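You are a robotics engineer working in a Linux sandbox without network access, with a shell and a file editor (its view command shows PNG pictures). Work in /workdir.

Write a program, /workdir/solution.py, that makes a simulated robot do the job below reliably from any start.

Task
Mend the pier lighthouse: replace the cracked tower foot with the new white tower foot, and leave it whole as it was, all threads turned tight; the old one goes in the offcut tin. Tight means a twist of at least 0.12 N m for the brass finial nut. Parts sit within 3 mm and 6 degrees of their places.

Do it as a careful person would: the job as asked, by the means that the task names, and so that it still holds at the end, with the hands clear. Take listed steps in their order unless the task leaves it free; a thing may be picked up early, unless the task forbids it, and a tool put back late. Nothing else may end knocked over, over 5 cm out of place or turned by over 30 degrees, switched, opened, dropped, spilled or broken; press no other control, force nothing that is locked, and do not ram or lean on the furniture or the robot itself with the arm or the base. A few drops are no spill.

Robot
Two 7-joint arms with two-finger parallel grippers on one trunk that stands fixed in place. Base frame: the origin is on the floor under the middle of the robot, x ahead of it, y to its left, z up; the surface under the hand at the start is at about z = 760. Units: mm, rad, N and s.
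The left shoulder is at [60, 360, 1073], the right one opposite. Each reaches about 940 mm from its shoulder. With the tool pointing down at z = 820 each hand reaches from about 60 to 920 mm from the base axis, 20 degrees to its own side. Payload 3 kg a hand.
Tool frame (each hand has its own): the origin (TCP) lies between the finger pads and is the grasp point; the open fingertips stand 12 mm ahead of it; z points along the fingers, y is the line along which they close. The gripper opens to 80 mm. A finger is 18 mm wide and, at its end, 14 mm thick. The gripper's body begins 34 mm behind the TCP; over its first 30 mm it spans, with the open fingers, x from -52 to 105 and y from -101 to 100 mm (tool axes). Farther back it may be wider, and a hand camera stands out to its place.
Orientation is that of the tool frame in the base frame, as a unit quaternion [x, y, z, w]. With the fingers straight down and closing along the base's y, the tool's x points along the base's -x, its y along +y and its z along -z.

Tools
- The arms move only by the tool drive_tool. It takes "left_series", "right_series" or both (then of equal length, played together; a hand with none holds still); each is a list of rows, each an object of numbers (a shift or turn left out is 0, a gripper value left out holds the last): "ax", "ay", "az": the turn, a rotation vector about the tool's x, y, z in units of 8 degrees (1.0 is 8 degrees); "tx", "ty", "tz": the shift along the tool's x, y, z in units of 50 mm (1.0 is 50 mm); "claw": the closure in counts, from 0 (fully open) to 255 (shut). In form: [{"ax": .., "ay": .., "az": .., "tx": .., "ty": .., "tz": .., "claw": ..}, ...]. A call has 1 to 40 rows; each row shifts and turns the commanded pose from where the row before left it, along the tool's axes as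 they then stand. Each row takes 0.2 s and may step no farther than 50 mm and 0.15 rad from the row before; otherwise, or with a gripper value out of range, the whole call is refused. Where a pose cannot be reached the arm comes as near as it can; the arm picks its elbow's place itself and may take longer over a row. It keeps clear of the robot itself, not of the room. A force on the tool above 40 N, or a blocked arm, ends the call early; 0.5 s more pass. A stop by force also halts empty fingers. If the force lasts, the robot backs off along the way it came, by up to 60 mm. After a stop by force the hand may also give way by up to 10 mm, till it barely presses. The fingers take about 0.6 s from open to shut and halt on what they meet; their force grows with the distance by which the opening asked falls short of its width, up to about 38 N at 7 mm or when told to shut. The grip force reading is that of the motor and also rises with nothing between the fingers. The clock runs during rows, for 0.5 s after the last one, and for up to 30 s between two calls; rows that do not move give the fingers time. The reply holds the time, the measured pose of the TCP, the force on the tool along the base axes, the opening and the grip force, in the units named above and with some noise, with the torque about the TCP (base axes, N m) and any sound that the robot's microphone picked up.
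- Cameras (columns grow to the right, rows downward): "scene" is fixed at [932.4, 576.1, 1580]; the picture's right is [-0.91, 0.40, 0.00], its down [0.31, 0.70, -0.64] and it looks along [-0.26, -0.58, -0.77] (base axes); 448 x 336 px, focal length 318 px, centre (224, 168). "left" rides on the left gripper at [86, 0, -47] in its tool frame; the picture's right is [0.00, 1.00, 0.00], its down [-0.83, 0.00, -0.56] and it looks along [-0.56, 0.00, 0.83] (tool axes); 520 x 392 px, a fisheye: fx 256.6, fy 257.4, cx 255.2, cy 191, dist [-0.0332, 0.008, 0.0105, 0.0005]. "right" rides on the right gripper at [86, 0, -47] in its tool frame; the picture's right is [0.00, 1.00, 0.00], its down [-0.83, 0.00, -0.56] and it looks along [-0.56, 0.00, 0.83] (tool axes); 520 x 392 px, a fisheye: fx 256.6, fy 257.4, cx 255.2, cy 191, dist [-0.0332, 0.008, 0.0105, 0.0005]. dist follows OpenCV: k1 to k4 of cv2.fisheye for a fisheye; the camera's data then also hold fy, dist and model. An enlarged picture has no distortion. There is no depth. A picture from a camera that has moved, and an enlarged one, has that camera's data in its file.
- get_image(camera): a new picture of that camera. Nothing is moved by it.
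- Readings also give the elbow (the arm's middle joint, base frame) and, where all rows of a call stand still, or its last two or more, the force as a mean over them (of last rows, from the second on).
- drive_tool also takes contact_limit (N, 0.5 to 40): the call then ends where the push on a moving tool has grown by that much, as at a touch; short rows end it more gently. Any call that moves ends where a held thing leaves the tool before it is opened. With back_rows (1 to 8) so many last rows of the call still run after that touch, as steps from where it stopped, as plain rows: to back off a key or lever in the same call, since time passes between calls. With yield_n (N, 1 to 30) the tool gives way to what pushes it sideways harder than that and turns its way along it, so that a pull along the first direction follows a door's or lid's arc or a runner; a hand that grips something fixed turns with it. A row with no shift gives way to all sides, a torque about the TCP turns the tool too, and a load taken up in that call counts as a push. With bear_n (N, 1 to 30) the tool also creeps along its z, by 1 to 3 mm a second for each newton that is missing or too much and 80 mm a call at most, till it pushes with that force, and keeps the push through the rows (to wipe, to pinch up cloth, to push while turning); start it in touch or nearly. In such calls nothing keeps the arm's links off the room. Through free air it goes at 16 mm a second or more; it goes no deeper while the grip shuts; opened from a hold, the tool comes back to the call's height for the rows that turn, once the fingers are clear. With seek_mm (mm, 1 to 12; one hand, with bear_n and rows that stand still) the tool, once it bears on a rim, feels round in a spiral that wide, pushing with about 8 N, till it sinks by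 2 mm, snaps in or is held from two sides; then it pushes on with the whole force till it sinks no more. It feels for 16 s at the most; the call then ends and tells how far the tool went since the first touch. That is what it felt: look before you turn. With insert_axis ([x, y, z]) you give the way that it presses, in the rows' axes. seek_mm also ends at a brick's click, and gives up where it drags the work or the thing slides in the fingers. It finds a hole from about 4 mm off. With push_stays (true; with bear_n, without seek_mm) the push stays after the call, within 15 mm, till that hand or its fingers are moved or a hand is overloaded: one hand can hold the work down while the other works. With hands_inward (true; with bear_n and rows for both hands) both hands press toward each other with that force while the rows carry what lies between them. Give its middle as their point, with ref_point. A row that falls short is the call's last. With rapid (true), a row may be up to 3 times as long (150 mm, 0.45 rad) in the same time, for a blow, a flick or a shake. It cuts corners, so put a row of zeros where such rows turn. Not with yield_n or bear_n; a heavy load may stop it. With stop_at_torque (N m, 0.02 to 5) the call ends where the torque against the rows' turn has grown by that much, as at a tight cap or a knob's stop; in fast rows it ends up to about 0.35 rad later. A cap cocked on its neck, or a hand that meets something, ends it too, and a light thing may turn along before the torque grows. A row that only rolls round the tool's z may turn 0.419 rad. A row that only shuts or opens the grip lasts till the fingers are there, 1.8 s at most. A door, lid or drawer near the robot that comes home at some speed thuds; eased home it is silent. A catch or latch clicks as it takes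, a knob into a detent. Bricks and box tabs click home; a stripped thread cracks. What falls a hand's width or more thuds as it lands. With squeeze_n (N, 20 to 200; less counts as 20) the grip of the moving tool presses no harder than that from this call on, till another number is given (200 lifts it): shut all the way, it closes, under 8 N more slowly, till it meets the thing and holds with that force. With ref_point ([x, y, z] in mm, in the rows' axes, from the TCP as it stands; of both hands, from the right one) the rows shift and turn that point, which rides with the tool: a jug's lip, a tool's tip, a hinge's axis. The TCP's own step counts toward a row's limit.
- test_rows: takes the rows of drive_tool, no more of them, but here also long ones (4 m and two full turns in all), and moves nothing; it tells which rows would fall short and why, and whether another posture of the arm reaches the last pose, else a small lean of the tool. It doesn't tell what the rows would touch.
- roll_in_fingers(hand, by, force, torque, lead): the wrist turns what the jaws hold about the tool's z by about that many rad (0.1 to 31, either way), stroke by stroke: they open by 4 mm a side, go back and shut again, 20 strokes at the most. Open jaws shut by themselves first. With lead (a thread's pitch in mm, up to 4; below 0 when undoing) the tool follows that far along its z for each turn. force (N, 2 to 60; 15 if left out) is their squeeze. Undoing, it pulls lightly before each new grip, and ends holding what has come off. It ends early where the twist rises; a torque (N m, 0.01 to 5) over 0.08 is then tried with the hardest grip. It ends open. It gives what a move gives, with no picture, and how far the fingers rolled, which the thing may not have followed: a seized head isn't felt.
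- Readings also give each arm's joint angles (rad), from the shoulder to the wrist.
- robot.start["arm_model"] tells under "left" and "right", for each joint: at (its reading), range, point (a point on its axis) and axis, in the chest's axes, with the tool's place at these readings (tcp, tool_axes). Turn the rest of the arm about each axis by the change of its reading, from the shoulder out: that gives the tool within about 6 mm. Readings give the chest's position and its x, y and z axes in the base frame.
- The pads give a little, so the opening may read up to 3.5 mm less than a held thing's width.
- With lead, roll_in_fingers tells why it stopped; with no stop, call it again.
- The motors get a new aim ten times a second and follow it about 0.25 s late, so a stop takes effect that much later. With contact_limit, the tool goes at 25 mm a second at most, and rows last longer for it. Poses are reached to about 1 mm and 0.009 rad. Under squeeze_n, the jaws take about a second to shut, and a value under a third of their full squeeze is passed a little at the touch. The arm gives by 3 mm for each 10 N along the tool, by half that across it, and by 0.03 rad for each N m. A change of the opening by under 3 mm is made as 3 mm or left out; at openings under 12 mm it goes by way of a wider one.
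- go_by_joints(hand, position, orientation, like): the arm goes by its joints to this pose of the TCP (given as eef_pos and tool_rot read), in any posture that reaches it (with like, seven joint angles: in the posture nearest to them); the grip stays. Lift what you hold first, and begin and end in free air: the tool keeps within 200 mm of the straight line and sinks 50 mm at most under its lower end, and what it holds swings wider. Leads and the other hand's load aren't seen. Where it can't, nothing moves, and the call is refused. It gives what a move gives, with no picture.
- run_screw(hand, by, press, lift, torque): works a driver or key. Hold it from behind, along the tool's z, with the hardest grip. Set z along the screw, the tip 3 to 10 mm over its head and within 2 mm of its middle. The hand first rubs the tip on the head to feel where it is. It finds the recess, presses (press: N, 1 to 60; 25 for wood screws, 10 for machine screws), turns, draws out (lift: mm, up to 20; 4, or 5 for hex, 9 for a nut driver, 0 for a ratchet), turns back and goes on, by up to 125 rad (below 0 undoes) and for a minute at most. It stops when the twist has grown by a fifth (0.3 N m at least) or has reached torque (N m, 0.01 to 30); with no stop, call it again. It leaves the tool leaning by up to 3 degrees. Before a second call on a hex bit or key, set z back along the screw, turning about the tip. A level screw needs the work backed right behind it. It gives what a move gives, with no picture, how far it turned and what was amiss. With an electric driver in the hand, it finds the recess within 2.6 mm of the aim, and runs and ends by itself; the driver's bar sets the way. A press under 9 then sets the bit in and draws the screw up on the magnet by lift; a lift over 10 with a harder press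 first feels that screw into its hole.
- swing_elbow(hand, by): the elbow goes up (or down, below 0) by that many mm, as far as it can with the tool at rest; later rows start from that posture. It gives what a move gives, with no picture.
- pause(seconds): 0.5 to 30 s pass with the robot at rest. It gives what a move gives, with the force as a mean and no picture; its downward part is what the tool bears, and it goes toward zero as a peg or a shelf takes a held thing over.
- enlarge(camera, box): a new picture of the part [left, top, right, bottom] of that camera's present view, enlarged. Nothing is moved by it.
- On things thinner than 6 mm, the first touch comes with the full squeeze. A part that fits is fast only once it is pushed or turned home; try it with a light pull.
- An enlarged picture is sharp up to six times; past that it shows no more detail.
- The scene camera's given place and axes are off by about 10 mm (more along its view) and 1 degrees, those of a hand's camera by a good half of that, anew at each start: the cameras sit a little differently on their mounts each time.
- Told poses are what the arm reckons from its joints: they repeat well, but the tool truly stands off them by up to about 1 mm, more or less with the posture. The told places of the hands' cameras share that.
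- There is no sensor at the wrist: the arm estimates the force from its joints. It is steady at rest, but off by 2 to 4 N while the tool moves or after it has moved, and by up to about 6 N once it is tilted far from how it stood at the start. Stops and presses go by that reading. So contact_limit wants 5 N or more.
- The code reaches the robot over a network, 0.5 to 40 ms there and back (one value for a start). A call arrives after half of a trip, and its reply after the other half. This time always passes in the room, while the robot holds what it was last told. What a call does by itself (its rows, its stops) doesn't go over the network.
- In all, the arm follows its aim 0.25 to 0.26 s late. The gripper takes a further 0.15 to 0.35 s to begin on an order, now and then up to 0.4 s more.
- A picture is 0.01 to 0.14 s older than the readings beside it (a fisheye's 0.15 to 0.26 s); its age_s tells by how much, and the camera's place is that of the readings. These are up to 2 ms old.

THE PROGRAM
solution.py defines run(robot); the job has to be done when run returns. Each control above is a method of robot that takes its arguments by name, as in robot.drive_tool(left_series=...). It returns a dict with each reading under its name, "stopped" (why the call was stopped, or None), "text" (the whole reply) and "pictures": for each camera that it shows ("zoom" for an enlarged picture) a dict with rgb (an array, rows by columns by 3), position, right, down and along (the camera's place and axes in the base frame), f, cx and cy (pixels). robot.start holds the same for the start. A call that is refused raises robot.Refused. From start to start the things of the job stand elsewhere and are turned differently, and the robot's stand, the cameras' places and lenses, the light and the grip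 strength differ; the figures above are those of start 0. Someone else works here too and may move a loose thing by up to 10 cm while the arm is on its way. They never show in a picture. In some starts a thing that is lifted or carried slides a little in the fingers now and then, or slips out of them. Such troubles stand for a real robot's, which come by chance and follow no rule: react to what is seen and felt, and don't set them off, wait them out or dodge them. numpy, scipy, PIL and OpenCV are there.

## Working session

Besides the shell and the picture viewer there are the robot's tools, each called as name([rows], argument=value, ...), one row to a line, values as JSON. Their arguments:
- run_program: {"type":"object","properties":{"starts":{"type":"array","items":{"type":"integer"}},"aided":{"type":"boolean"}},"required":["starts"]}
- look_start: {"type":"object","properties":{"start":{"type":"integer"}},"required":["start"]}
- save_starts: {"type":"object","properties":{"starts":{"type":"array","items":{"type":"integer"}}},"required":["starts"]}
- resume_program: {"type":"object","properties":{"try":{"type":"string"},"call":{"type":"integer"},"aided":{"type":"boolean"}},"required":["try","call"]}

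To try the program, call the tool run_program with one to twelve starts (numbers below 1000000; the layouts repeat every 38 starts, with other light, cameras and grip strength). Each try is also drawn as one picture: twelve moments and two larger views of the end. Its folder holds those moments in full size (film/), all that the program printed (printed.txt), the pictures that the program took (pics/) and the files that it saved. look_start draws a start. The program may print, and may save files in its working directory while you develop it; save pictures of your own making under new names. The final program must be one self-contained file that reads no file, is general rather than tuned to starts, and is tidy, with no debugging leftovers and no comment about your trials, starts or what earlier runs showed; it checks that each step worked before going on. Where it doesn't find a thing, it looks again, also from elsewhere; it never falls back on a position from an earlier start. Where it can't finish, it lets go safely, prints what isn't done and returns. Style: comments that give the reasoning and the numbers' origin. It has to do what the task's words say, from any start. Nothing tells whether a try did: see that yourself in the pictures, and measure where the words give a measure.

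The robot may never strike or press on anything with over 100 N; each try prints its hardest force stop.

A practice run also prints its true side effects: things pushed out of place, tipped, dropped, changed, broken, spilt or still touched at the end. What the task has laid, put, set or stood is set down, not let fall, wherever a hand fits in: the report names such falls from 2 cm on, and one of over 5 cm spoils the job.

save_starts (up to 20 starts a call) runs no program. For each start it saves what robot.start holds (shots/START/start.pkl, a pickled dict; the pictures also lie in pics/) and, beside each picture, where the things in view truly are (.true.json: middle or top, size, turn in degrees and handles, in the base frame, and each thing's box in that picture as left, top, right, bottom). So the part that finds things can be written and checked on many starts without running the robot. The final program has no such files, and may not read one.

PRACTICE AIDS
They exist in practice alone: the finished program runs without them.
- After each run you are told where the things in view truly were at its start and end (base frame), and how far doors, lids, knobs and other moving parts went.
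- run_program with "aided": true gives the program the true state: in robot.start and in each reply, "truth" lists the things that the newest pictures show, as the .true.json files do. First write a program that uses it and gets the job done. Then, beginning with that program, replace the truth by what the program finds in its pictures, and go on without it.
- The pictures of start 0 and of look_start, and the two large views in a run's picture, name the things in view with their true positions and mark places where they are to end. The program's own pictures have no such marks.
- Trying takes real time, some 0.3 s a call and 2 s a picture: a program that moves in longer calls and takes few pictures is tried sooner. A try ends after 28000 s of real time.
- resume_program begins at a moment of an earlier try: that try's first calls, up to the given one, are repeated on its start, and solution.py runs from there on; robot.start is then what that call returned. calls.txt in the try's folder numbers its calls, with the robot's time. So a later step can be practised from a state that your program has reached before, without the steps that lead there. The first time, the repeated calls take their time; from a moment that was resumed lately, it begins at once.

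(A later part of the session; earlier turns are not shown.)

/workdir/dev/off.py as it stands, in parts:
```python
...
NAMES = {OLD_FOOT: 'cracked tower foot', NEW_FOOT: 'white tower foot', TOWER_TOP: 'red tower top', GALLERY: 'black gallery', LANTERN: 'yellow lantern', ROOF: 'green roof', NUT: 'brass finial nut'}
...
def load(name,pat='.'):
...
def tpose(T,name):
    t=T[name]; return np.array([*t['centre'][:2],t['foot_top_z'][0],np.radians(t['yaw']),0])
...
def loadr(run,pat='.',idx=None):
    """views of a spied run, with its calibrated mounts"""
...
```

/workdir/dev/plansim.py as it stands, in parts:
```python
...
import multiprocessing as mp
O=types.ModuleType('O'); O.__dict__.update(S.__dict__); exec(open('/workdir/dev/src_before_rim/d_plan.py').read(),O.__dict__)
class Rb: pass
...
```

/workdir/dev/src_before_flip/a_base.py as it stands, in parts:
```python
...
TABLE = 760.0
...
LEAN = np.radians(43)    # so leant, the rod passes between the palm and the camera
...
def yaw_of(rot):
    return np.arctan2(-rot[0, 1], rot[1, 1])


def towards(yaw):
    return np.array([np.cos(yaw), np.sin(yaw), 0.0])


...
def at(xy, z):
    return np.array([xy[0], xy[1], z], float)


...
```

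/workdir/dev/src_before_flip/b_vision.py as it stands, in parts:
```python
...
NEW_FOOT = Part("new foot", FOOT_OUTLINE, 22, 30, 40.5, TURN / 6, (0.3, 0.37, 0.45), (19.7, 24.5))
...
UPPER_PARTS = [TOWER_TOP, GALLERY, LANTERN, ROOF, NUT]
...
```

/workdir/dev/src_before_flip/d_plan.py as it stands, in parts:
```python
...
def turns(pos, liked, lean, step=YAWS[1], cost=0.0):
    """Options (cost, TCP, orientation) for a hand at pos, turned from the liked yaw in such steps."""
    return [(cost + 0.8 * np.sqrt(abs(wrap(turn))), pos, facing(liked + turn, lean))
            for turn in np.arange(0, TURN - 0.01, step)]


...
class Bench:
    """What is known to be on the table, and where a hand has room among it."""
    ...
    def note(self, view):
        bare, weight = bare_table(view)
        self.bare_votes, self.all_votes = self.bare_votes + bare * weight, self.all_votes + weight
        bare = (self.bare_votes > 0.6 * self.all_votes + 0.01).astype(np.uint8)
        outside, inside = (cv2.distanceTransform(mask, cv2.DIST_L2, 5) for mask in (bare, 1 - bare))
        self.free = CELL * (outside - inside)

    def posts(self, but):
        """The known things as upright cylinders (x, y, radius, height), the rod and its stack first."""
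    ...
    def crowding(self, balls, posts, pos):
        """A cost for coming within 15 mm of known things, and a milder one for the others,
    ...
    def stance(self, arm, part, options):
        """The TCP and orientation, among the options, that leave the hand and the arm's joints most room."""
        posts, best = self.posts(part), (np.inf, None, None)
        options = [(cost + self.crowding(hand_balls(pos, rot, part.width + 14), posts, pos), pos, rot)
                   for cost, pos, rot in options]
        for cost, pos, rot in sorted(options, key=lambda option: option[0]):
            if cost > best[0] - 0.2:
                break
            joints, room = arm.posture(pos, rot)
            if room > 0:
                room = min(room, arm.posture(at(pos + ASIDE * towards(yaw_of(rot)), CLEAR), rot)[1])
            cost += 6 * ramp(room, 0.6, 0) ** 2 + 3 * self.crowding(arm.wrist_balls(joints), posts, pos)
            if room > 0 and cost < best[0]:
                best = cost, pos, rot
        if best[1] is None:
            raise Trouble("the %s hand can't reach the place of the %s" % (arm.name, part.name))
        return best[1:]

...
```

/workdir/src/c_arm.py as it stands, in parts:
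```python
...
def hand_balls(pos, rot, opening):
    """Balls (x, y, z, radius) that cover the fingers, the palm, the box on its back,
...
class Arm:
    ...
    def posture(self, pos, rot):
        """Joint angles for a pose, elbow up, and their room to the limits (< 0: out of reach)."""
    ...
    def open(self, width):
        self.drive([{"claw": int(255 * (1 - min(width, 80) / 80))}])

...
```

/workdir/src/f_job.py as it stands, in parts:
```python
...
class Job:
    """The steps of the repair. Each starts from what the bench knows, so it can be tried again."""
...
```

```bash
cd /workdir && export OMP_NUM_THREADS=1 OPENBLAS_NUM_THREADS=1 && sed -i 's/cost += 6 \* ramp(room, 0.6, 0) \*\* 2/cost += 10 * ramp(room, 0.6, 0) ** 3/' src/d_plan.py && grep -n "ramp(room" src/d_plan.py && sed -i 's/src_before_rim/src_before_flip/; s/03\[0-7\]/03[0-8]/' dev/plansim.py && timeout 570 python3 dev/plansim.py far | cut -c1-160
```

```text
67:            cost += 10 * ramp(room, 0.6, 0) ** 3 + 3 * self.crowding(arm.wrist_balls(joints), posts, pos)
 0 unk   7   8 known  10 room 0.39 model aircraft/red t 10s | unk   7   8 known  10 room 0.39 model aircraft/red t 10s
 0 unk  -7  19 known  12 room 0.37 model aircraft/finia  8s | unk  -7  19 known  12 room 0.37 model aircraft/finia  8s
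 0 unk  -8  12 known  10 room 0.39 model aircraft/finia  9s | unk  -8  12 known  10 room 0.39 model aircraft/finia  9s
 0 unk   8  19 known  12 room 0.39 tug hull/galle        7s | unk   8  19 known  12 room 0.39 tug hull/galle        7s
 0 unk   9  16 known  12 room 0.39 model aircraft/roof   8s | unk   9  16 known  12 room 0.39 model aircraft/roof   8s
 0 unk   6  15 known  11 room 0.39 model aircraft/galle 12s | unk   6  15 known  11 room 0.39 model aircraft/galle 11s
 0 unk   9  18 known   9 room 0.39 model aircraft/roof   5s | unk   9  18 known   9 room 0.39 model aircraft/roof   5s
17 unk   6  10 known  11 room 0.35 model aircraft/lante  5s | unk   6  10 known  11 room 0.35 model aircraft/lante  6s
17 unk   9  10 known  12 room 0.35 model aircraft/galle  7s | unk   9  10 known  12 room 0.35 model aircraft/galle  7s
17 unk   8  10 known  12 room 0.34 model aircraft/roof   6s | unk   8  10 known  12 room 0.34 model aircraft/roof   6s
17 unk  -9   0 known  14 room 0.34 model aircraft/lante  5s | unk  -9   0 known  14 room 0.34 model aircraft/lante  5s
17 unk  -4  -1 known  12 room 0.33 model aircraft/roof   8s | unk  -4  10 known  13 room 0.33 model aircraft/roof   6s
17 unk   7   8 known  14 room 0.33 model aircraft/galle  7s | unk   7   8 known  14 room 0.33 model aircraft/galle  6s
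17 unk  -8  -4 known  11 room 0.43 model aircraft/finia  5s | unk  -8  -4 known  11 room 0.43 model aircraft/finia  5s
37 unk   7   9 known  13 room 0.09 destroyer hull/galle  5s | unk  -1   9 known  12 room 0.09 aircraft sprue/red t  5s
37 unk   8   9 known  11 room 0.06 model aircraft/red t  5s | unk   8  12 known  13 room 0.06 model aircraft/galle  5s
37 unk   4   9 known  11 room 0.10 model aircraft/galle  5s | unk   4  12 known  13 room 0.10 model aircraft/galle  5s
37 unk   4   8 known  13 room 0.11 model aircraft/galle  5s | unk   4   8 known  13 room 0.11 model aircraft/galle  5s
37 unk   9  12 known  11 room 0.10 aircraft sprue/roof   5s | unk   9  12 known  11 room 0.10 aircraft sprue/roof   5s
37 unk  -1  11 known  11 room 0.06 aircraft sprue/red t  7s | unk  -1  11 known  11 room 0.06 aircraft sprue/red t  7s
37 unk   7   7 known  13 room 0.06 destroyer hull/galle  5s | unk   7   8 known  13 room 0.06 aircraft sprue/roof   5s
37 unk   9   9 known  11 room 0.10 aircraft sprue/roof   5s | unk   9   9 known  11 room 0.10 aircraft sprue/roof   5s
37 unk   7   8 known  10 room 0.06 destroyer hull/galle  5s | unk   7   8 known  10 room 0.06 destroyer hull/galle  5s
37 unk  -1   9 known  12 room 0.08 aircraft sprue/red t  5s | unk  -1   9 known  12 room 0.08 aircraft sprue/red t  5s
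```

```bash
cd /workdir && export OMP_NUM_THREADS=1 OPENBLAS_NUM_THREADS=1 && cat > dev/footplan2.py <<'E'
import sys; sys.path.insert(0,'/workdir/dev')
from off import *
np.set_printoptions(precision=2,suppress=True,linewidth=200)
class Rb: pass
for r in sys.argv[1:]:
    L=pickle.load(open('/workdir/runs/%s/log.pkl'%r,'rb')); rb=Rb(); rb.start=L[0][1]; job=Job(rb)
    k=[i for i,l in enumerate(L) if l[0].startswith('take_off')][0]; V=job.first_views+[v for v in loadr(r,'look_over') if v.i<k]
    k2=[i for i,l in enumerate(L) if l[0].startswith('put_on')][0]; T=L[k2][3]
    b=Bench(); [b.note(v) for v in V]; b.pier,b.tin=tpose(T,'model pier'),tpose(T,'offcut tin'); b.stack=[]
    for p in [NEW_FOOT,*UPPER_PARTS]: b.places[p]=tpose(T,NAMES[p])
    arm=job.arms[0]; part=NEW_FOOT; out=[]
    for liked in (-90,-85,-80):
        options = [option for lean in (0.0, LEAN / 2, LEAN) for option in turns(at(b.places[part], TABLE + part.grip), np.radians(liked), lean, cost=6 * (lean != part.lean))]
        options += [(cost + 1, pos + 6 * towards(yaw_of(rot)), rot) for cost, pos, rot in options]
        pos,rot=b.stance(arm,part,options); j,room=arm.posture(pos,rot); out.append('%d room %.2f cr %.1f'%(round(np.degrees(yaw_of(rot))),room,b.crowding(hand_balls(pos,rot,58),b.posts(part),pos)))
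    print(r,out,flush=True)
E
python3 dev/footplan2.py 038_start3039 038_start3077 031_start493 031_start455 030_start3001 029_start417 038_start3040 038_start3078 038_start3057 038_start3095 2>&1 | cut -c1-250
```

```text
038_start3039 ['-165 room 0.23 cr 3.8', '-160 room 0.19 cr 1.4', '-155 room 0.15 cr 1.0']
038_start3077 ['-165 room 0.23 cr 2.4', '-160 room 0.20 cr 0.0', '-155 room 0.16 cr 0.0']
031_start493 ['-165 room 0.23 cr 3.4', '-160 room 0.19 cr 2.4', '-155 room 0.15 cr 2.0']
031_start455 ['-165 room 0.23 cr 2.5', '-160 room 0.19 cr 0.4', '-155 room 0.15 cr 0.6']
030_start3001 ['-165 room 0.24 cr 2.7', '-160 room 0.20 cr 0.0', '-155 room 0.16 cr 0.1']
029_start417 ['-165 room 0.24 cr 2.8', '-160 room 0.20 cr 2.1', '-155 room 0.16 cr 1.7']
038_start3040 ['-135 room 0.39 cr 1.3', '-130 room 0.38 cr 1.0', '-125 room 0.35 cr 0.5']
038_start3078 ['-135 room 0.39 cr 0.5', '-130 room 0.38 cr 0.5', '-140 room 0.35 cr 0.5']
038_start3057 ['-135 room 0.33 cr 3.0', '-175 room 0.44 cr 3.1', '-140 room 0.32 cr 2.6']
038_start3095 ['180 room 0.43 cr 6.0', '-145 room 0.27 cr 6.0', '175 room 0.44 cr 6.0']
```

```bash
cd /workdir && dev/build.sh && awk 'length>120' solution.py | wc -l && cat src/a_base.py src/b_vision.py src/b2_fit.py
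```

```text
1403 solution.py
0
"""Mend the pier lighthouse.

The lighthouse is a stack of turned parts on a rod, held by a finial nut. One hand
unscrews the nut, stands the parts on free table, puts the cracked foot in the tin,
threads the new foot and the parts back on and turns the nut tight. Every place comes
from fitting the things' outlines to pictures from the hand's camera.
Lengths are in mm, angles in rad.
"""
from contextlib import suppress
from dataclasses import dataclass
from itertools import combinations

import cv2
import numpy as np
from scipy.ndimage import grey_closing, map_coordinates
from scipy.spatial.transform import Rotation

TABLE = 760.0
UP = np.array([0.0, 0.0, 1.0])
TURN = 2 * np.pi
YAWS = np.arange(24) * TURN / 24
CLEAR = TABLE + 210      # a TCP this high carries any part over the finial (156 tall)
LEAN = np.radians(43)    # so leant, the rod passes between the palm and the camera
ASIDE = 33               # so far toward the camera, a held part doesn't hide what it is to go onto
CAMERA = np.array([86.0, 0.0, -47.0])   # in the tool frame, as given
GIVE = 0.3               # mm that the arm yields for each newton along the tool
STILL = [{"tx": 0.0}]


class Trouble(Exception):
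    """The job can't be finished."""


class Setback(Trouble):
    """A step didn't work out, and is worth another go."""


class Blocked(Setback):
    """An arm didn't get where it was sent."""


def rotation(vector):
    return cv2.Rodrigues(np.asarray(vector, float))[0]


def rotation_vector(matrix):
    return Rotation.from_matrix(matrix).as_rotvec()


def facing(yaw, lean=0.0):
    """Fingers down, with the hand's body leaning off toward the direction yaw."""
    return rotation(yaw * UP) @ rotation([0, lean, 0]) @ np.diag([-1.0, 1.0, -1.0])


def yaw_of(rot):
    return np.arctan2(-rot[0, 1], rot[1, 1])


def towards(yaw):
    return np.array([np.cos(yaw), np.sin(yaw), 0.0])


def wrap(angle, period=TURN):
    return (angle + period / 2) % period - period / 2


def at(xy, z):
    return np.array([xy[0], xy[1], z], float)


def cage(xy, radius, low, high):
    """Points round an upright cylinder, its heights counted from the table."""
    return [at(xy, TABLE + height) + radius * towards(side * TURN / 8) for height in (low, high) for side in range(8)]


def norm(vectors):
    return np.linalg.norm(vectors, axis=-1)


def ramp(x, zero, one):
    return np.clip((x - zero) / (one - zero), 0, 1)


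def blur(image, sigma):
    return cv2.GaussianBlur(np.asarray(image, np.float32), (0, 0), sigma)


# --------------------------------------------------------------------------- the parts

@dataclass(frozen=True)
class Part:
    """A turned part; sizes were measured on enlarged pictures."""
    name: str
    outline: tuple      # corners (radius, height) from its underside up
    seat: float         # its underside in the lighthouse, over the table
    grip: float         # the TCP over its underside: the pads touch no other part
    width: float        # what the opening reads when it is held
    repeat: float       # it looks the same after this turn
    colour: tuple       # logarithms of its red, green and blue against the table's
    marks: tuple = ()   # radius and height of its dark windows or bars, which show how it is turned
    lean: float = LEAN

    @property
    def height(self):
        return self.outline[-1][1]

    @property
    def radius(self):
        return max(radius for radius, _ in self.outline)


FOOT_OUTLINE = ((22, 0), (22, 8.3), (18.5, 36))
NUT_OUTLINE = ((7.6, 0), (10, 2.1), (10, 11), (2.8, 14.8), (1.4, 20))
OLD_FOOT = Part("cracked foot", FOOT_OUTLINE, 22, 30, 40.5, TURN / 6, (0.1, 0.05, -0.2))
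NEW_FOOT = Part("new foot", FOOT_OUTLINE, 22, 30, 40.5, TURN / 6, (0.3, 0.37, 0.45), (19.7, 24.5))
TOWER_TOP = Part("red tower top", ((18.4, 0), (16, 30)), 58, 24, 33.5, TURN / 24, (0, -1.1, -1.1))
GALLERY = Part("gallery", ((20, 0), (23, 2), (23, 9)), 88, 15.5, 45, TURN / 16, (-1.2, -1.15, -1.05))
LANTERN = Part("lantern", ((13, 0), (13, 7.6), (13, 24)), 97, 23, 25, TURN / 8, (-1.3, -1.2, -1.1), (13, 12))
ROOF = Part("roof", ((17, 0), (17, 8), (3, 15)), 121, 15.5, 33, TURN / 24, (-0.9, -0.25, -0.4))
NUT = Part("finial nut", NUT_OUTLINE, 136, 13.5, 19, TURN / 20, (-0.4, -0.6, -1.45), lean=0.0)
UPPER_PARTS = [TOWER_TOP, GALLERY, LANTERN, ROOF, NUT]


# ------------------------------------------------------------------------ the pictures

class View:
    """A picture with its camera. A hand's camera sits a few mm off its given place:
    mount holds that shift and its turn (in 1/100 rad), both in the picture's axes."""

    def __init__(self, picture, arm=None):
        self.lens, self.arm, self.fields = picture, arm, {}
        self.rgb = picture["rgb"].astype(np.float32)
        self.told_axes = Rotation.from_matrix(
            np.transpose([picture[axis] for axis in ("right", "down", "along")])).as_matrix()
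        if arm:
            self.pos, self.rot, self.gap, self.held = arm.pos, arm.rot, arm.gap, arm.held

    def camera(self):
        if not self.arm:
            return np.array(self.lens["position"], float), self.told_axes
        shift, turn = self.arm.mount[:3], self.arm.mount[3:] / 100
        return self.pos + self.rot @ CAMERA + self.told_axes @ shift, self.told_axes @ rotation(turn)

    def project(self, points):
        (eye, axes), lens = self.camera(), self.lens
        x, y, z = np.moveaxis((points - eye) @ axes, -1, 0)
        if lens.get("model") == "fisheye":
            across = np.hypot(x, y) + 1e-9
            angle = np.arctan2(across, z)
            scale = angle * np.polyval([*lens["dist"][::-1], 1], angle ** 2) / across
        else:
            scale = 1 / np.maximum(z, 1)
        return np.stack([lens["cx"] + lens["f"] * x * scale,
                         lens["cy"] + lens.get("fy", lens["f"]) * y * scale], -1)

    def shows(self, points):
        """Which points lie in the frame and aren't behind the fingers, the palm or a held part."""
        pixels = self.project(points)
        shown = ((pixels > 3) & (pixels < np.array(self.rgb.shape[1::-1]) - 4)).all(-1)
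        if self.arm:
            eye, way = (self.camera()[0] - self.pos) @ self.rot, (points - self.camera()[0]) @ self.rot
            inner, outer = self.gap / 2 - 2, self.gap / 2 + 30
            for box in (((-12, inner, -40), (12, outer, 14)), ((-12, -outer, -40), (12, -inner, 14)),
                        ((-26, -105, -100), (26, 105, -31))):
                crossings = (np.array(box) - eye) / (way[..., None, :] + 1e-9)
                shown &= crossings.min(-2).max(-1).clip(0) > crossings.max(-2).min(-1).clip(None, 1)
            if self.held:
                to_part = (self.held.height / 2 - self.held.grip) * self.rot[2] - eye
                beside = norm(np.cross(way, to_part)) / norm(way) > self.held.radius + 2
                shown &= beside | (norm(way - to_part) < 40)
        return shown

    def colours(self, points):
        return sample(self.rgb, self.project(points))

    def pixel_size(self, point):
        return norm(point - self.camera()[0]) / self.lens["f"]

    def edge_field(self, spread):
        """The picture's edge directions, spread by so many pixels and scaled back to full strength."""
        spread = round(spread, 1)
        if not self.fields:
            self.fields[0] = edge_directions(self.rgb)
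        if spread not in self.fields:
            self.fields[spread] = blur(self.fields[0], spread) * np.hypot(spread, 1) / 2.5
        return self.fields[spread]


def edge_directions(rgb):
    """Cosine and sine of twice the edges' direction. Faint and strong edges count alike,
    so the light doesn't matter, and the grain, which runs all ways, cancels out."""
    level = np.log(blur(rgb, 1) + 25)
    x, y = cv2.Sobel(level, -1, 1, 0) / 8, cv2.Sobel(level, -1, 0, 1) / 8
    xx, xy, yy = (x * x).mean(2), (x * y).mean(2), (y * y).mean(2)
    return np.dstack([xx - yy, 2 * xy]) / (blur(xx + yy, 2.5) + 0.012 ** 2)[..., None]


def sample(image, pixels):
    """The image at a table of pixel places."""
    return cv2.remap(image, np.clip(pixels, -9, 999).astype(np.float32), None, cv2.INTER_LINEAR)


CELL = 2.0
PLAN = np.stack(np.meshgrid(np.arange(200, 1100, CELL), np.arange(-900, 900, CELL), indexing="ij"), -1)


def plan_view(view, height):
    """The picture redrawn from above for one height over the table, and where it is valid."""
    points = np.dstack([PLAN, np.full(PLAN.shape[:2], TABLE + height)])
    return view.colours(points), view.shows(points)


def on_plan(layer, xy):
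    cells = np.clip(((xy - PLAN[0, 0]) / CELL).round().astype(int), 0, np.array(layer.shape[:2]) - 1)
    return layer[cells[..., 0], cells[..., 1]]


def bare_table(view):
    """Where a picture shows bare table, its one big smooth patch, and how well it sees there."""
    rgb, shown = plan_view(view, 0)
    level = np.log(rgb + 15)
    rough = blur(np.abs(blur(level, 1) - blur(level, 4)).max(2), 2) > 0.028
    _, labels, stats, _ = cv2.connectedComponentsWithStats(rough.astype(np.uint8))
    rough &= stats[labels, cv2.CC_STAT_AREA] > 70       # smaller marks are the wood's own
    smooth = cv2.morphologyEx((shown & ~rough).astype(np.uint8), cv2.MORPH_OPEN, np.ones((5, 5)))
    _, labels = cv2.connectedComponents(smooth, connectivity=4)
    light = np.bincount(labels.ravel(), (rgb.mean(2) * smooth).ravel())
    eye = view.camera()[0]
    detail = view.lens["f"] * (eye[2] - TABLE) / (norm(PLAN - eye[:2]) ** 2 + (eye[2] - TABLE) ** 2)
    return labels == light.argmax(), shown * detail ** 2


# ---------------------------------------------------------------------- outline fitting
# A pose is (x, y, z, direction, tilt): a thing's underside, and its axis tilted toward that
# direction. A held part has a sixth figure, its tilt to the side. Edges are pairs of points
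# close together, in the thing's own frame.

def axes_of(poses):
    return Rotation.from_euler("ZYX"[:poses.shape[-1] - 3], poses[..., 3:]).as_matrix()


def placed(points, poses):
    """Points of a thing in the base frame, for one pose or for a table of poses."""
    return points @ np.swapaxes(axes_of(poses), -1, -2) + poses[..., None, :3]


def standing(xy, height=0.0, direction=0.0):
    return np.array([xy[0], xy[1], TABLE + height, direction, 0.0])


def line(*corners, spacing=2.0):
    edges = []
    for start, end in zip(np.array(corners[:-1], float), np.array(corners[1:], float)):
        count = int(norm(end - start) / spacing) + 1
        points = start + (np.arange(count)[:, None] + 0.5) / count * (end - start)
        edges.append(np.stack([points, points + (end - start) / 1000], 1))
    return np.vstack(edges)


def ring(radius, height):
    angles = np.linspace(0, TURN, int(6 + 3.5 * radius), endpoint=False)[:, None] + [0, 0.001]
    return np.stack([radius * np.cos(angles), radius * np.sin(angles), np.full_like(angles, height)], -1)


class Shape:
    """What a camera sees of a thing: its edges, and the flanks of a turned body."""

    def __init__(self, outline=(), edges=(), cover=None):
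        self.outline, self.edges = outline, edges
        self.cover = outline if cover is None else cover    # the turned body that hides edges

    def hidden(self, points, eye):
        if not len(self.cover):
            return np.zeros(len(points), bool)
        way = (eye - points) / norm(eye - points)[:, None]
        ray = points + np.arange(1, 160, 1.5)[:, None, None] * way
        radii, heights = np.transpose(self.cover)
        return (norm(ray[..., :2]) < np.interp(ray[..., 2], heights, radii, 0, 0) - 0.15).any(0)

    def seen(self, view, pose):
        """The edges in sight when the thing has about this pose."""
        eye = (view.camera()[0] - pose[:3]) @ axes_of(pose)
        edges = list(self.edges)
        for (low_radius, low), (high_radius, high) in zip(self.outline, self.outline[1:]):
            # A cone's flanks are where the line of sight grazes it.
            cosine = (low_radius + (high_radius - low_radius) / (high - low + 1e-6) * (eye[2] - low)) / norm(eye[:2])
            if high - low > 2 and abs(cosine) < 1:
                for side in (-1, 1):
                    out = towards(np.arctan2(eye[1], eye[0]) + side * np.arccos(cosine))
                    edges.append(line(low_radius * out + low * UP, high_radius * out + high * UP))
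        edges = np.vstack(edges)
        return edges[~self.hidden(edges[:, 0], eye) & view.shows(placed(edges[:, 0], pose))]


def drawn(view, edges, poses):
    """Where the edges fall in the picture, and their normals there."""
    pixels = view.project(placed(edges[:, 0], poses))
    along = view.project(placed(edges[:, 1], poses)) - pixels
    return pixels, along[..., ::-1] * [1, -1] / (norm(along)[..., None] + 1e-12)


def response(field, pixels, normals):
    """How clearly the picture has edges with these normals at these places."""
    found, (x, y) = sample(field, pixels), np.moveaxis(normals, -1, 0)
    return found[..., 0] * (x * x - y * y) + found[..., 1] * 2 * x * y


def match(view, shape, poses, slack):
    """For poses alike, how well the shape's edges lie on the picture's, give or take slack mm."""
    middle = poses[len(poses) // 2]
    edges = shape.seen(view, middle)
    if len(edges) < 12:
        return np.zeros(len(poses))
    field = view.edge_field(slack / view.pixel_size(middle[:3]))
    return np.concatenate([response(field, *drawn(view, edges, some)).mean(1)
                           for some in np.array_split(poses, len(poses) // 500 + 1)])


def evidence(view, shape, pose):
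    """For each edge in sight: its place in the picture (in mm), its normal, and how clearly it is there."""
    size, edges = view.pixel_size(pose[:3]), shape.seen(view, pose)
    if len(edges) < 12:
        return np.eye(2), np.eye(2), np.zeros(2)
    pixels, normals = drawn(view, edges, pose)
    return pixels * size, normals, response(view.edge_field(0.3 / size), pixels[None], normals)[0]


def sureness(view, shape, pose):
    """The match in the direction where it is worst: edges that all run one way prove nothing."""
    _, normals, clear = evidence(view, shape, pose)
    return np.linalg.eigvals(np.linalg.solve(normals.T @ normals + np.eye(2), normals.T * clear @ normals)).real.min()


def explained(view, shape, pose):
    """How much of the picture's edges a pose accounts for; lines that fall together count once."""
    places, _, clear = evidence(view, shape, pose)
    return (clear / np.exp(-(norm(places[:, None] - places) / 2) ** 2).sum(1)).sum()


def around(pose, spans, steps):
    """A grid of poses up to spans away."""
    ranges = [np.arange(-(span // step), span // step + 1) * step for span, step in zip(spans, steps)]
    return pose + np.stack(np.meshgrid(*ranges, indexing="ij"), -1).reshape(-1, len(pose))


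def search(view, shape, pose, spans, step):
    """The best pose on a grid of this step; a turn counts by the way of a point 40 mm out."""
    poses = around(pose, spans, [step, step, step, step / 40, step / 40])
    return poses[match(view, shape, poses, 0.7 * step).argmax()]


def polish(views, shape, pose, doubt, slack=1.2, mount_doubt=np.zeros(6)):
    """Draw a shape onto the nearest edges of the pictures by least squares, with ever less slack.
    Doubt says how far each figure of the pose, or of the camera's mount, may be off."""
    arm, doubt = views[0].arm, np.diag(np.r_[doubt, mount_doubt])
    first, ways = np.r_[pose, arm.mount], doubt[doubt.any(1)]
    shares = np.zeros(len(ways))

    def adopt(some):
        values = first + some @ ways
        arm.mount = values[-6:]
        return values[:-6]

    for width in np.geomspace(slack, 0.25, 16):
        stiffness, pull = np.eye(len(ways)), -shares
        for view in views:
            pose = adopt(shares)
            edges = shape.seen(view, pose)
            if len(edges) < 12:
                continue
            pixels, normals = drawn(view, edges, pose)
            steps = np.linspace(-2.5, 2.5, 31)[:, None]
            offsets = steps * max(width / view.pixel_size(pose[:3]), 1.2)
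            weights = response(view.edge_field(0), pixels + offsets[..., None] * normals, normals)
            weights = weights.clip(0) ** 2 * np.exp(-steps ** 2 / 2) / 15
            slopes = np.array([((drawn(view, edges, adopt(shares + nudge))[0] - pixels) * normals).sum(1) * 1000
                               for nudge in np.eye(len(ways)) / 1000])
            stiffness += slopes * weights.sum(0) @ slopes.T
            pull = pull + slopes @ (weights * offsets).sum(0)
        shares = shares + np.linalg.solve(stiffness, pull)
    return adopt(shares)


def fit(view, shape, poses, spans, step=1.5, doubt=None):
    """The pose that matches best within about spans of any of the given ones, and how well it does."""
    rough = [search(view, shape, pose, spans, step) for pose in np.atleast_2d(poses)]
    rough.sort(key=lambda pose: -match(view, shape, pose[None], 0.7 * step)[0])
    fine = [polish([view], shape, pose, doubt or spans, step) for pose in rough[:12]]
    return max(((pose, sureness(view, shape, pose)) for pose in fine), key=lambda pair: pair[1])
```

```bash
cd /workdir && cat src/b3_shapes.py src/b4_find.py
```

```text
# -------------------------------------------------------------------------- the shapes
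# All measured on enlarged pictures. The pier is a plate with an eight-sided plinth and two decks.

BORE = 2.9              # radius
RAILING = (22.5, 15)    # the gallery's top rail: radius and height
TIP = 145               # the rod's tip over the table
PIER_EDGES = [line((65, 32, 9), (-65, 32, 9), (-65, -32, 9), (65, -32, 9), (65, 32, 9), spacing=3),
              line(*[28.3 * towards(corner * TURN / 8) + 22 * UP for corner in range(9)], spacing=3),
              *[line((25 * end, 11, 21), (63 * end, 11, 21), (63 * end, -11, 21), (25 * end, -11, 21), spacing=3)
                for end in (-1, 1)]]
TIN_RIM = line(*[(54.5 * np.sign(np.cos(angle)), 34.5 * np.sign(np.sin(angle)), 28) + 10 * towards(angle)
                 for angle in (np.arange(25) + 0.5) * TURN / 24], spacing=3)
TIN = Shape(edges=[TIN_RIM, TIN_RIM * (0.98, 0.98, 0.05)])     # its rim and its floor
ROD_TIP = Shape(((2.5, TIP - 8), (2.5, TIP - 1), (1.5, TIP)), [ring(2.5, TIP - 1), ring(1.5, TIP)])


def stacked(parts):
    return [(radius, part.seat + height) for part in parts for radius, height in part.outline]


def part_shape(part):
    corners = [*part.outline, (BORE, part.height)] + [RAILING] * (part is GALLERY)
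    if part is NUT:     # its lowest corner is rounded off, and its top is closed
        corners = corners[1:-1]
    return Shape(part.outline, [ring(*corner) for corner in [*corners, (BORE, 0)]])


def tower_shape(parts):
    """The pier with these parts on its rod. The nut only hides things, since its height varies."""
    outline = stacked([part for part in parts if part is not NUT])
    corners = outline + [(RAILING[0], GALLERY.seat + RAILING[1])] * (GALLERY in parts)
    return Shape(outline, PIER_EDGES + [ring(*corner) for corner in corners], stacked(parts))


def waist(part, pose):
    """The middle of the stretch where a part is wide enough to be gripped."""
    heights = [height for radius, height in part.outline if radius > 0.82 * part.radius]
    return placed((min(heights) + max(heights)) / 2 * UP, pose)[0]


def resting_poses(part, xy):
    """The ways in which a part can rest here: upright, on its head, or on a long side of its outline's hull."""
    corners = np.array([*part.outline] + [RAILING] * (part is GALLERY))
    ways = [(0, 0), (0, np.pi)]
    for low, high in combinations(corners, 2):
        out = np.array([high[1] - low[1], low[0] - high[0]])
        if norm(out) > 5 and ((corners - low) @ out).max() < 0.01:
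            ways += [(yaw, np.arctan2(out[0], -out[1])) for yaw in YAWS]
    poses = []
    for direction, tilt in ways:
        pose = np.array([0, 0, TABLE + (corners @ [np.sin(tilt), -np.cos(tilt)]).max(), direction, tilt])
        poses.append(pose + [*(xy - waist(part, pose)[:2]), 0, 0, 0])
    return poses


def true_heading(view, part, pose, heading):
    """The heading nearest to the given one at which the part's dark marks lie as in the picture."""
    if not part.marks:
        return heading
    (radius, height), angles = part.marks, np.radians(np.arange(360))
    out = np.array([towards(angle) for angle in angles])
    points = placed(height * UP, pose) + radius * out + np.arange(-2, 3)[:, None, None] * UP
    facing_camera = (out * (view.camera()[0] - points[0])).sum(1)
    level = np.log(view.colours(points).mean((0, 2)) + 10)
    dark = grey_closing(level, int(np.degrees(part.repeat) / 2), mode="wrap") - level
    wave = facing_camera.clip(0) * view.shows(points[0]) * dark * np.exp(1j * angles * TURN / part.repeat)
    return heading + wrap(np.angle(wave.sum()) * part.repeat / TURN - heading, part.repeat)


def calibrate(views, shape, pose):
    """Find how the camera truly sits on the hand, from views of a thing that stands still.
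    The camera's shift turns with the hand and the thing's place doesn't, which tells them apart."""
    step, total = 3, 0
    shifts = around(np.zeros(5), (15, 15, 27, 21, 21), [step] * 5)      # three of the camera, two of the thing
    for view in views:
        scores = match(view, shape, around(pose, (36, 36, 36, 0, 0), [step] * 5), 0.7 * step).reshape(25, 25, 25)
        seeming = shifts[:, 3:] @ np.eye(2, 3) - shifts[:, :3] @ view.camera()[1].T
        total += map_coordinates(scores, (seeming.T + 36) / step, order=1)
    best = shifts[total.argmax()]
    views[0].arm.mount[:3], pose = best[:3], pose + [*best[3:], 0, 0, 0]
    for slack in (3, 1):
        pose = polish(views, shape, pose, (5, 5, 0, 0.1, 0), slack, (4, 4, 10, 1, 1, 1))
    return pose, min(match(view, shape, pose[None], 0.3)[0] for view in views)


# ------------------------------------------------------------- searching wide pictures

SEA = (-1.35, -0.75, -0.5)      # the colour of the pier's plate, as with the parts


def plan_match(view, edges, directions=(0.0,), slack=2.0):
    """How well level edges lie on the picture's, for each of their directions and each place on the plan."""
    rgb, shown = plan_view(view, edges[0, 0, 2])
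    shown = cv2.erode(shown.astype(np.uint8), np.ones((5, 5)))
    field = blur(edge_directions(rgb) * shown[..., None], slack / CELL)
    field /= np.maximum(norm(field), 0.7)[..., None]    # a whole faint outline beats half a strong one
    reach, layers = int(norm(edges[:, 0, :2]).max() / CELL) + 1, []
    for direction in directions:
        start, end = np.moveaxis(edges @ rotation(direction * UP).T, 1, 0)[..., :2]
        angle = 2 * np.arctan2(*(end - start).T[::-1])
        kernel = np.zeros((2 * reach + 1, 2 * reach + 1, 2), np.float32)
        np.add.at(kernel, tuple((start.T / CELL + reach).round().astype(int)), np.c_[np.cos(angle), -np.sin(angle)])
        layers.append(sum(cv2.filter2D(field[..., k], -1, kernel[..., k] / len(edges)) for k in (0, 1)))
    return np.array(layers)


def wood_colour(view):
    """The table's colour at each place. Against it, the lamps and the camera's cast drop out."""
    level, bare = np.log(plan_view(view, 0)[0] + 10), bare_table(view)[0]
    return (blur(level * bare[..., None], 35) + np.median(level[bare], 0) / 1000) / (blur(bare, 35) + 0.001)[..., None]


def likeness(rgb, wood, colour):
    """How much pixels look like a colour; the stronger a colour, the more it varies."""
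    off = np.log(rgb + 10) - wood - colour
    shade = off.mean(-1)
    return np.exp(-(norm(off - shade[..., None]) / (0.13 + 0.25 * np.ptp(colour))) ** 4
                  - (shade / (0.3 + 0.4 * abs(np.mean(colour)))) ** 4)


def patches(view, wood, colour, height, radius):
    """Where on the plan there is a patch of this colour and size at this height."""
    rgb, shown = plan_view(view, height)
    like = likeness(rgb, wood, colour) * shown
    return (blur(like, 0.5 * radius / CELL) - blur(like, 1.5 * radius / CELL)).clip(0)


def oblong_signs(view, outline):
    return plan_match(view, outline, np.arange(30) * np.pi / 30).max(0).clip(0) ** 3


def tin_signs(view):
    return oblong_signs(view, TIN_RIM)


def tower_signs(view, parts):
    """The sea's colour, together with the outline of its plate or the green and the red of the tower."""
    wood = wood_colour(view)
    tower = sum(patches(view, wood, part.colour, part.seat + 8, part.radius)
                for part in (TOWER_TOP, ROOF, ROOF) if part in parts)
    return np.sqrt(patches(view, wood, SEA, 8, 60)) * (oblong_signs(view, PIER_EDGES[0]) + tower)


def part_signs(view, part):
    """A round edge of the part's size, best round a patch of its colour; in shade, white looks like the table."""
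    radius, height = max(part.outline, key=lambda corner: corner[0] + corner[1] / 2)
    roundness = plan_match(view, ring(radius, height))[0].clip(0)
    return roundness ** 2 * (0.2 + patches(view, wood_colour(view), part.colour, height, radius))


def colour_share(view, part, pose):
    """How much of a part, if it had this pose, would have its colour."""
    points = placed(np.vstack([ring(0.6 * radius, height)[:, 0] for radius, height in part.outline]), pose)
    return likeness(view.colours(points[None]), on_plan(wood_colour(view), pose[:2]), part.colour).mean()


def peaks(layer, count):
    """The cells of the highest few summits on the plan, 30 mm apart or more."""
    tops = np.argwhere((layer == cv2.dilate(layer, np.ones((31, 31)))) & (layer > 0))
    return sorted(map(tuple, tops), key=lambda cell: -layer[cell])[:count]
```

```bash
cd /workdir && cat src/e_survey.py; grep -n "def travel" -A28 src/c_arm.py
```

```text
# ---------------------------------------------------------------------- finding things

REACH = 810     # from the shoulder; farther out a hand can't lean every way
LOOKOUTS = [np.array([x, y]) for x in (450, 800) for y in (-600, -250, 100, 450)]
# A thing that is there matches by about 0.6, and one that isn't by about 0.1.
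# More is asked of a thing that is sought among lookalikes.
THERE, SURELY_THERE = 0.3, 0.4


class Eyes:
    """Finds the things with the hands' cameras and keeps the bench's knowledge of them up to date."""

    def __init__(self, arms, bench):
        self.arms, self.bench, self.active = arms, bench, arms[0]
        self.workers = arms     # after the survey, only those with a calibrated camera

    def use(self, arm):
        """One arm works at a time, with the other out of its way."""
        for other in self.arms:
            if other is not arm:
                other.rest()
        self.active = arm
        return arm

    def arm_for(self, place, liked):
        return min(self.workers, key=lambda arm: max(norm(place[:2] - arm.shoulder[:2]), REACH) - (arm is liked))

    def look_over(self, spot, yaw):
        """A wide picture with the spot near its middle: the camera looks 34 degrees ahead of the fingers."""
        if not self.active.held:
            self.active.open(max(self.active.gap + 5, 38))      # the fingers may be shut on the rod
        arm = self.use(self.arm_for(spot, self.active))
        arm.travel(arm.nearest(at(spot, TABLE + 270) - 90 * towards(yaw)), facing(yaw))
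        if not arm.held:
            arm.open(80)
        view = arm.look()
        self.bench.note(view)
        return view

    def likely_places(self, name, near, signs):
        """Yield (picture, place) from three sides of where a thing should be, then from all over the table."""
        lookouts = [(near[:2], yaw) for yaw in (0, 1.1, -1.1)]
        lookouts += [(spot, 0) for spot in sorted(LOOKOUTS, key=lambda spot: norm(spot - near[:2]))]
        for spot, yaw in lookouts:
            try:
                view = self.look_over(spot, yaw)
            except Blocked:
                continue
            for cell in peaks(signs(view) * np.exp(-(norm(PLAN - spot) / 350) ** 2), 8):
                yield view, PLAN[cell]
        raise Trouble("the %s is nowhere to be seen" % name)

    def find_oblong(self, name, near, signs, shape, top, enough):
        """Find the pier or the tin. The first of them that a camera sees also serves to calibrate it."""
        for wide, xy in self.likely_places(name, near, signs):
            arm, raw = wide.arm, not wide.arm.mount.any()
            view = arm.look_at(cage(xy, 95, 0, top))
            poses = [standing(xy, 0, near[3] + turn) for turn in np.arange(-3, 3) * np.pi / 6]
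            pose, score = fit(view, shape, poses, (27, 27, 27 * raw, 0.26, 0), 4.5)
            if score > enough and view.shows(placed(shape.edges[0][:, 0], pose)).mean() > 0.7:
                return self.calibrate_on(view, shape, standing(pose, 0, pose[3]), top) if raw else pose

    def calibrate_on(self, view, shape, pose, top):
        arm, views = view.arm, [view]
        arm.travel(arm.nearest(at(pose, CLEAR + 25)), facing(0))
        for roll, height in ((-2.35, 80), (-0.8, 25), (2.35, 80), (0.8, 25)):
            arm.move(at(arm.pos, TABLE + top + height))
            arm.drive(arm.roll(roll - arm.rolled))
            views.append(arm.look_at(cage(pose, 75, 0, 28) + cage(pose, 30, top, top)))
        pose, score = calibrate(views, shape, pose)
        if score < THERE:
            arm.mount = np.zeros(6)
            raise Setback("the pictures for calibrating the %s camera disagree" % arm.name)
        return pose

    def find_tower(self):
        stack = self.bench.stack
        self.bench.pier = self.find_oblong("lighthouse", self.bench.pier, lambda view: tower_signs(view, stack),
                                           tower_shape(stack), NUT.seat + NUT.height, THERE)

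    def find_tin(self):
        self.bench.tin = self.find_oblong("offcut tin", self.bench.tin, tin_signs, TIN, 80, SURELY_THERE)

    def survey(self, views):
        """Find everything, beginning with the first pictures, whose cameras disagree by some 20 mm."""
        def best_place(signs):
            layer = sum(blur(cv2.dilate(signs(view), np.ones((9, 9))), 3) for view in views)
            return standing(PLAN[np.unravel_index(layer.argmax(), layer.shape)])

        bench = self.bench
        for view in views:
            bench.note(view)
        bench.tin, bench.pier = best_place(tin_signs), best_place(lambda view: tower_signs(view, bench.stack))
        self.active = self.arm_for(bench.tin, self.active)      # if it can, one arm does it all
        self.find_tower()
        self.find_tin()
        self.workers = [arm for arm in self.arms if arm.mount.any()]
        self.find_part(NEW_FOOT, bench.pier)

    def find_part(self, part, near):
        """Find a part that isn't where it was: back on the rod, or on the table whichever way up.
        A weak match counts once a picture from elsewhere shows both its ends in the same places."""
        bench, shape, looked_at, hints = self.bench, part_shape(part), None, []
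        its_turn = part.seat == OLD_FOOT.seat + sum(below.height for below in bench.stack)
        for wide, xy in self.likely_places(part.name, near, lambda view: part_signs(view, part)):
            if its_turn and wide is not looked_at and norm(near[:2] - bench.pier[:2]) < 60:
                looked_at = wide
                if self.height_on_rod(wide.arm.look_at(cage(bench.pier, 30, 20, 160)), part) is not None:
                    return bench.stack.append(part)
            if any(norm(xy - pose[:2]) < 25 for pose in [bench.pier, *bench.places.values()]):
                continue
            view = wide.arm.look_at(cage(xy, part.radius + 20, 0, part.height))
            pose, score = fit(view, shape, resting_poses(part, xy), (15, 15, 0, 0, 0), 1.0, (5, 5, 0, 0.2, 0))
            if score > THERE and colour_share(wide, part, pose) > 0.15:
                ends = placed(np.outer((0, part.height), UP), pose)
                if score > SURELY_THERE or any(by is not wide and norm(ends - seen).max() < 3 for by, seen in hints):
                    bench.places[part] = pose
                    return
                hints.append((wide, ends))

    def watch_tower(self, arm, also=(), turned=(-0.3, 0, 0.3)):
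        """Look at the tower, and also at some more points, from where the hand is. The pier is loose:
        it creeps while it is worked on, and may have turned by about one of the given angles."""
        bench = self.bench
        view = arm.look_at(cage(bench.pier, 26, 0, 160) + list(also))
        poses = [bench.pier + [0, 0, 0, turn, 0] for turn in turned]
        pose, score = fit(view, tower_shape(bench.stack), poses, (6, 6, 0, 0.15, 0))
        if score < THERE:
            self.find_tower()
            raise Setback("the pier wasn't where it had been")
        bench.pier = pose
        return view

    def height_on_rod(self, view, part):
        """How far over its seat a part sits on the rod; None if it isn't there. Held, it shows less of itself."""
        pose, score = fit(view, part_shape(part), standing(self.bench.pier, part.seat + 3), (1, 1, 6, 0, 0), 1.0)
        return pose[2] - TABLE - part.seat if score > (THERE / 2 if view.held else THERE) else None

    def watch_part(self, arm, part, pose):
        """The exact pose of a part that should stand under the open hand."""
        view = arm.look_at(cage(pose, 42, 0, part.height))
        pose, score = fit(view, part_shape(part), pose, (7.5, 7.5, 1, 0, 0))
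        if score < THERE:
            raise Setback("the %s wasn't where it had been" % part.name)
        self.bench.headings[part] = true_heading(view, part, pose, self.bench.headings.get(part, self.bench.pier[3]))
        return pose


def held_pose(view, part):
    """How a part sits in the fingers, and how well that matches. It can slide along the pads and tilt
    between them; a tapered one can also tilt toward one of them."""
    shape, yaw, found = part_shape(part), yaw_of(view.rot), []
    undersides = around(-part.grip * UP, (9, 0, 7.5), (1.5, 1.5, 1.5))
    for tilt in np.linspace(-0.24, 0.24, 9):
        poses = np.array([[*place, yaw, tilt, 0] for place in placed(undersides, np.r_[view.pos, yaw, tilt])])
        doubt = (2, 2, 2, 0, 0.05, 0.05 * (part in (NEW_FOOT, TOWER_TOP)))
        found.append(polish([view], shape, poses[match(view, shape, poses, 1).argmax()], doubt))
    # Tilted into the line of sight, all its rings would match the top one. So the fits are
    # compared by how much of the picture they account for; in doubt, less tilt wins.
    pose = max(found, key=lambda pose: explained(view, shape, pose) * (1 - norm(pose[4:])))
    return pose, match(view, shape, pose[None], 0.3)[0]


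144:    def travel(self, pos, rot, work=None):
145-        """Go to a pose over the top of things, in a posture that also gets down to the work and up again."""
146-        self.rise(CLEAR)
147-        work = pos if work is None else work
148-        # Upright, at half the reach and with the last joint mid-range, the hand can turn every way.
149-        bearing = np.arctan2(*(pos + self.pos - 2 * self.shoulder)[1::-1])
150-        hub = at(self.shoulder + 520 * towards(bearing), CLEAR + 50), facing(bearing + self.easy_yaw)
151-        detours = (lambda: True,
152-                   lambda: self.swing(*hub) or self.unwind(*hub, self.posture(*hub)[0]),
153-                   lambda: self.unwind(pos, rot, self.posture(work, rot)[0]),
154-                   lambda: self.unwind(hub[0], rot, self.posture(work, rot)[0]))
155-
156-        def arrive():
157-            return any(detour() and self.swing(pos, rot, (work, at(work, pos[2]))) for detour in detours)
158-
159-        arrived = arrive()
160-        # An elbow that passes over the shoulder can take the first joint half a turn round, to the end of
161-        # its range. At the hub the upper arm stands upright, so there it turns back with the hand at rest.
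162-        if abs(self.joints[0]) > 2:
163-            self.swing(*hub)
164-            self.unwind(*hub, self.posture(*hub)[0])
165-            arrived = arrive()
166-        if not arrived:
167-            raise Blocked("the %s arm has no way to its place" % self.name)
168-
169-    def feel_down(self, pos, rot, step=2.0):
170-        """Sink to pos or onto what is in the way; returns by how much it stays above pos."""
171-        touch = np.inf
172-        # Joint friction shifts the force reading by up to 8 N, so a touch is more, and is felt twice.
```

```bash
cd /workdir && cp solution.py dev/final_v2.py && grep -n -i "truth\|pickle\|open(" solution.py | grep -v "arm.open\|active.open\|self.open\|def open"; md5sum solution.py
```

```text
aa189bd9a7e652fa1df9ada54ce7d513  solution.py
```

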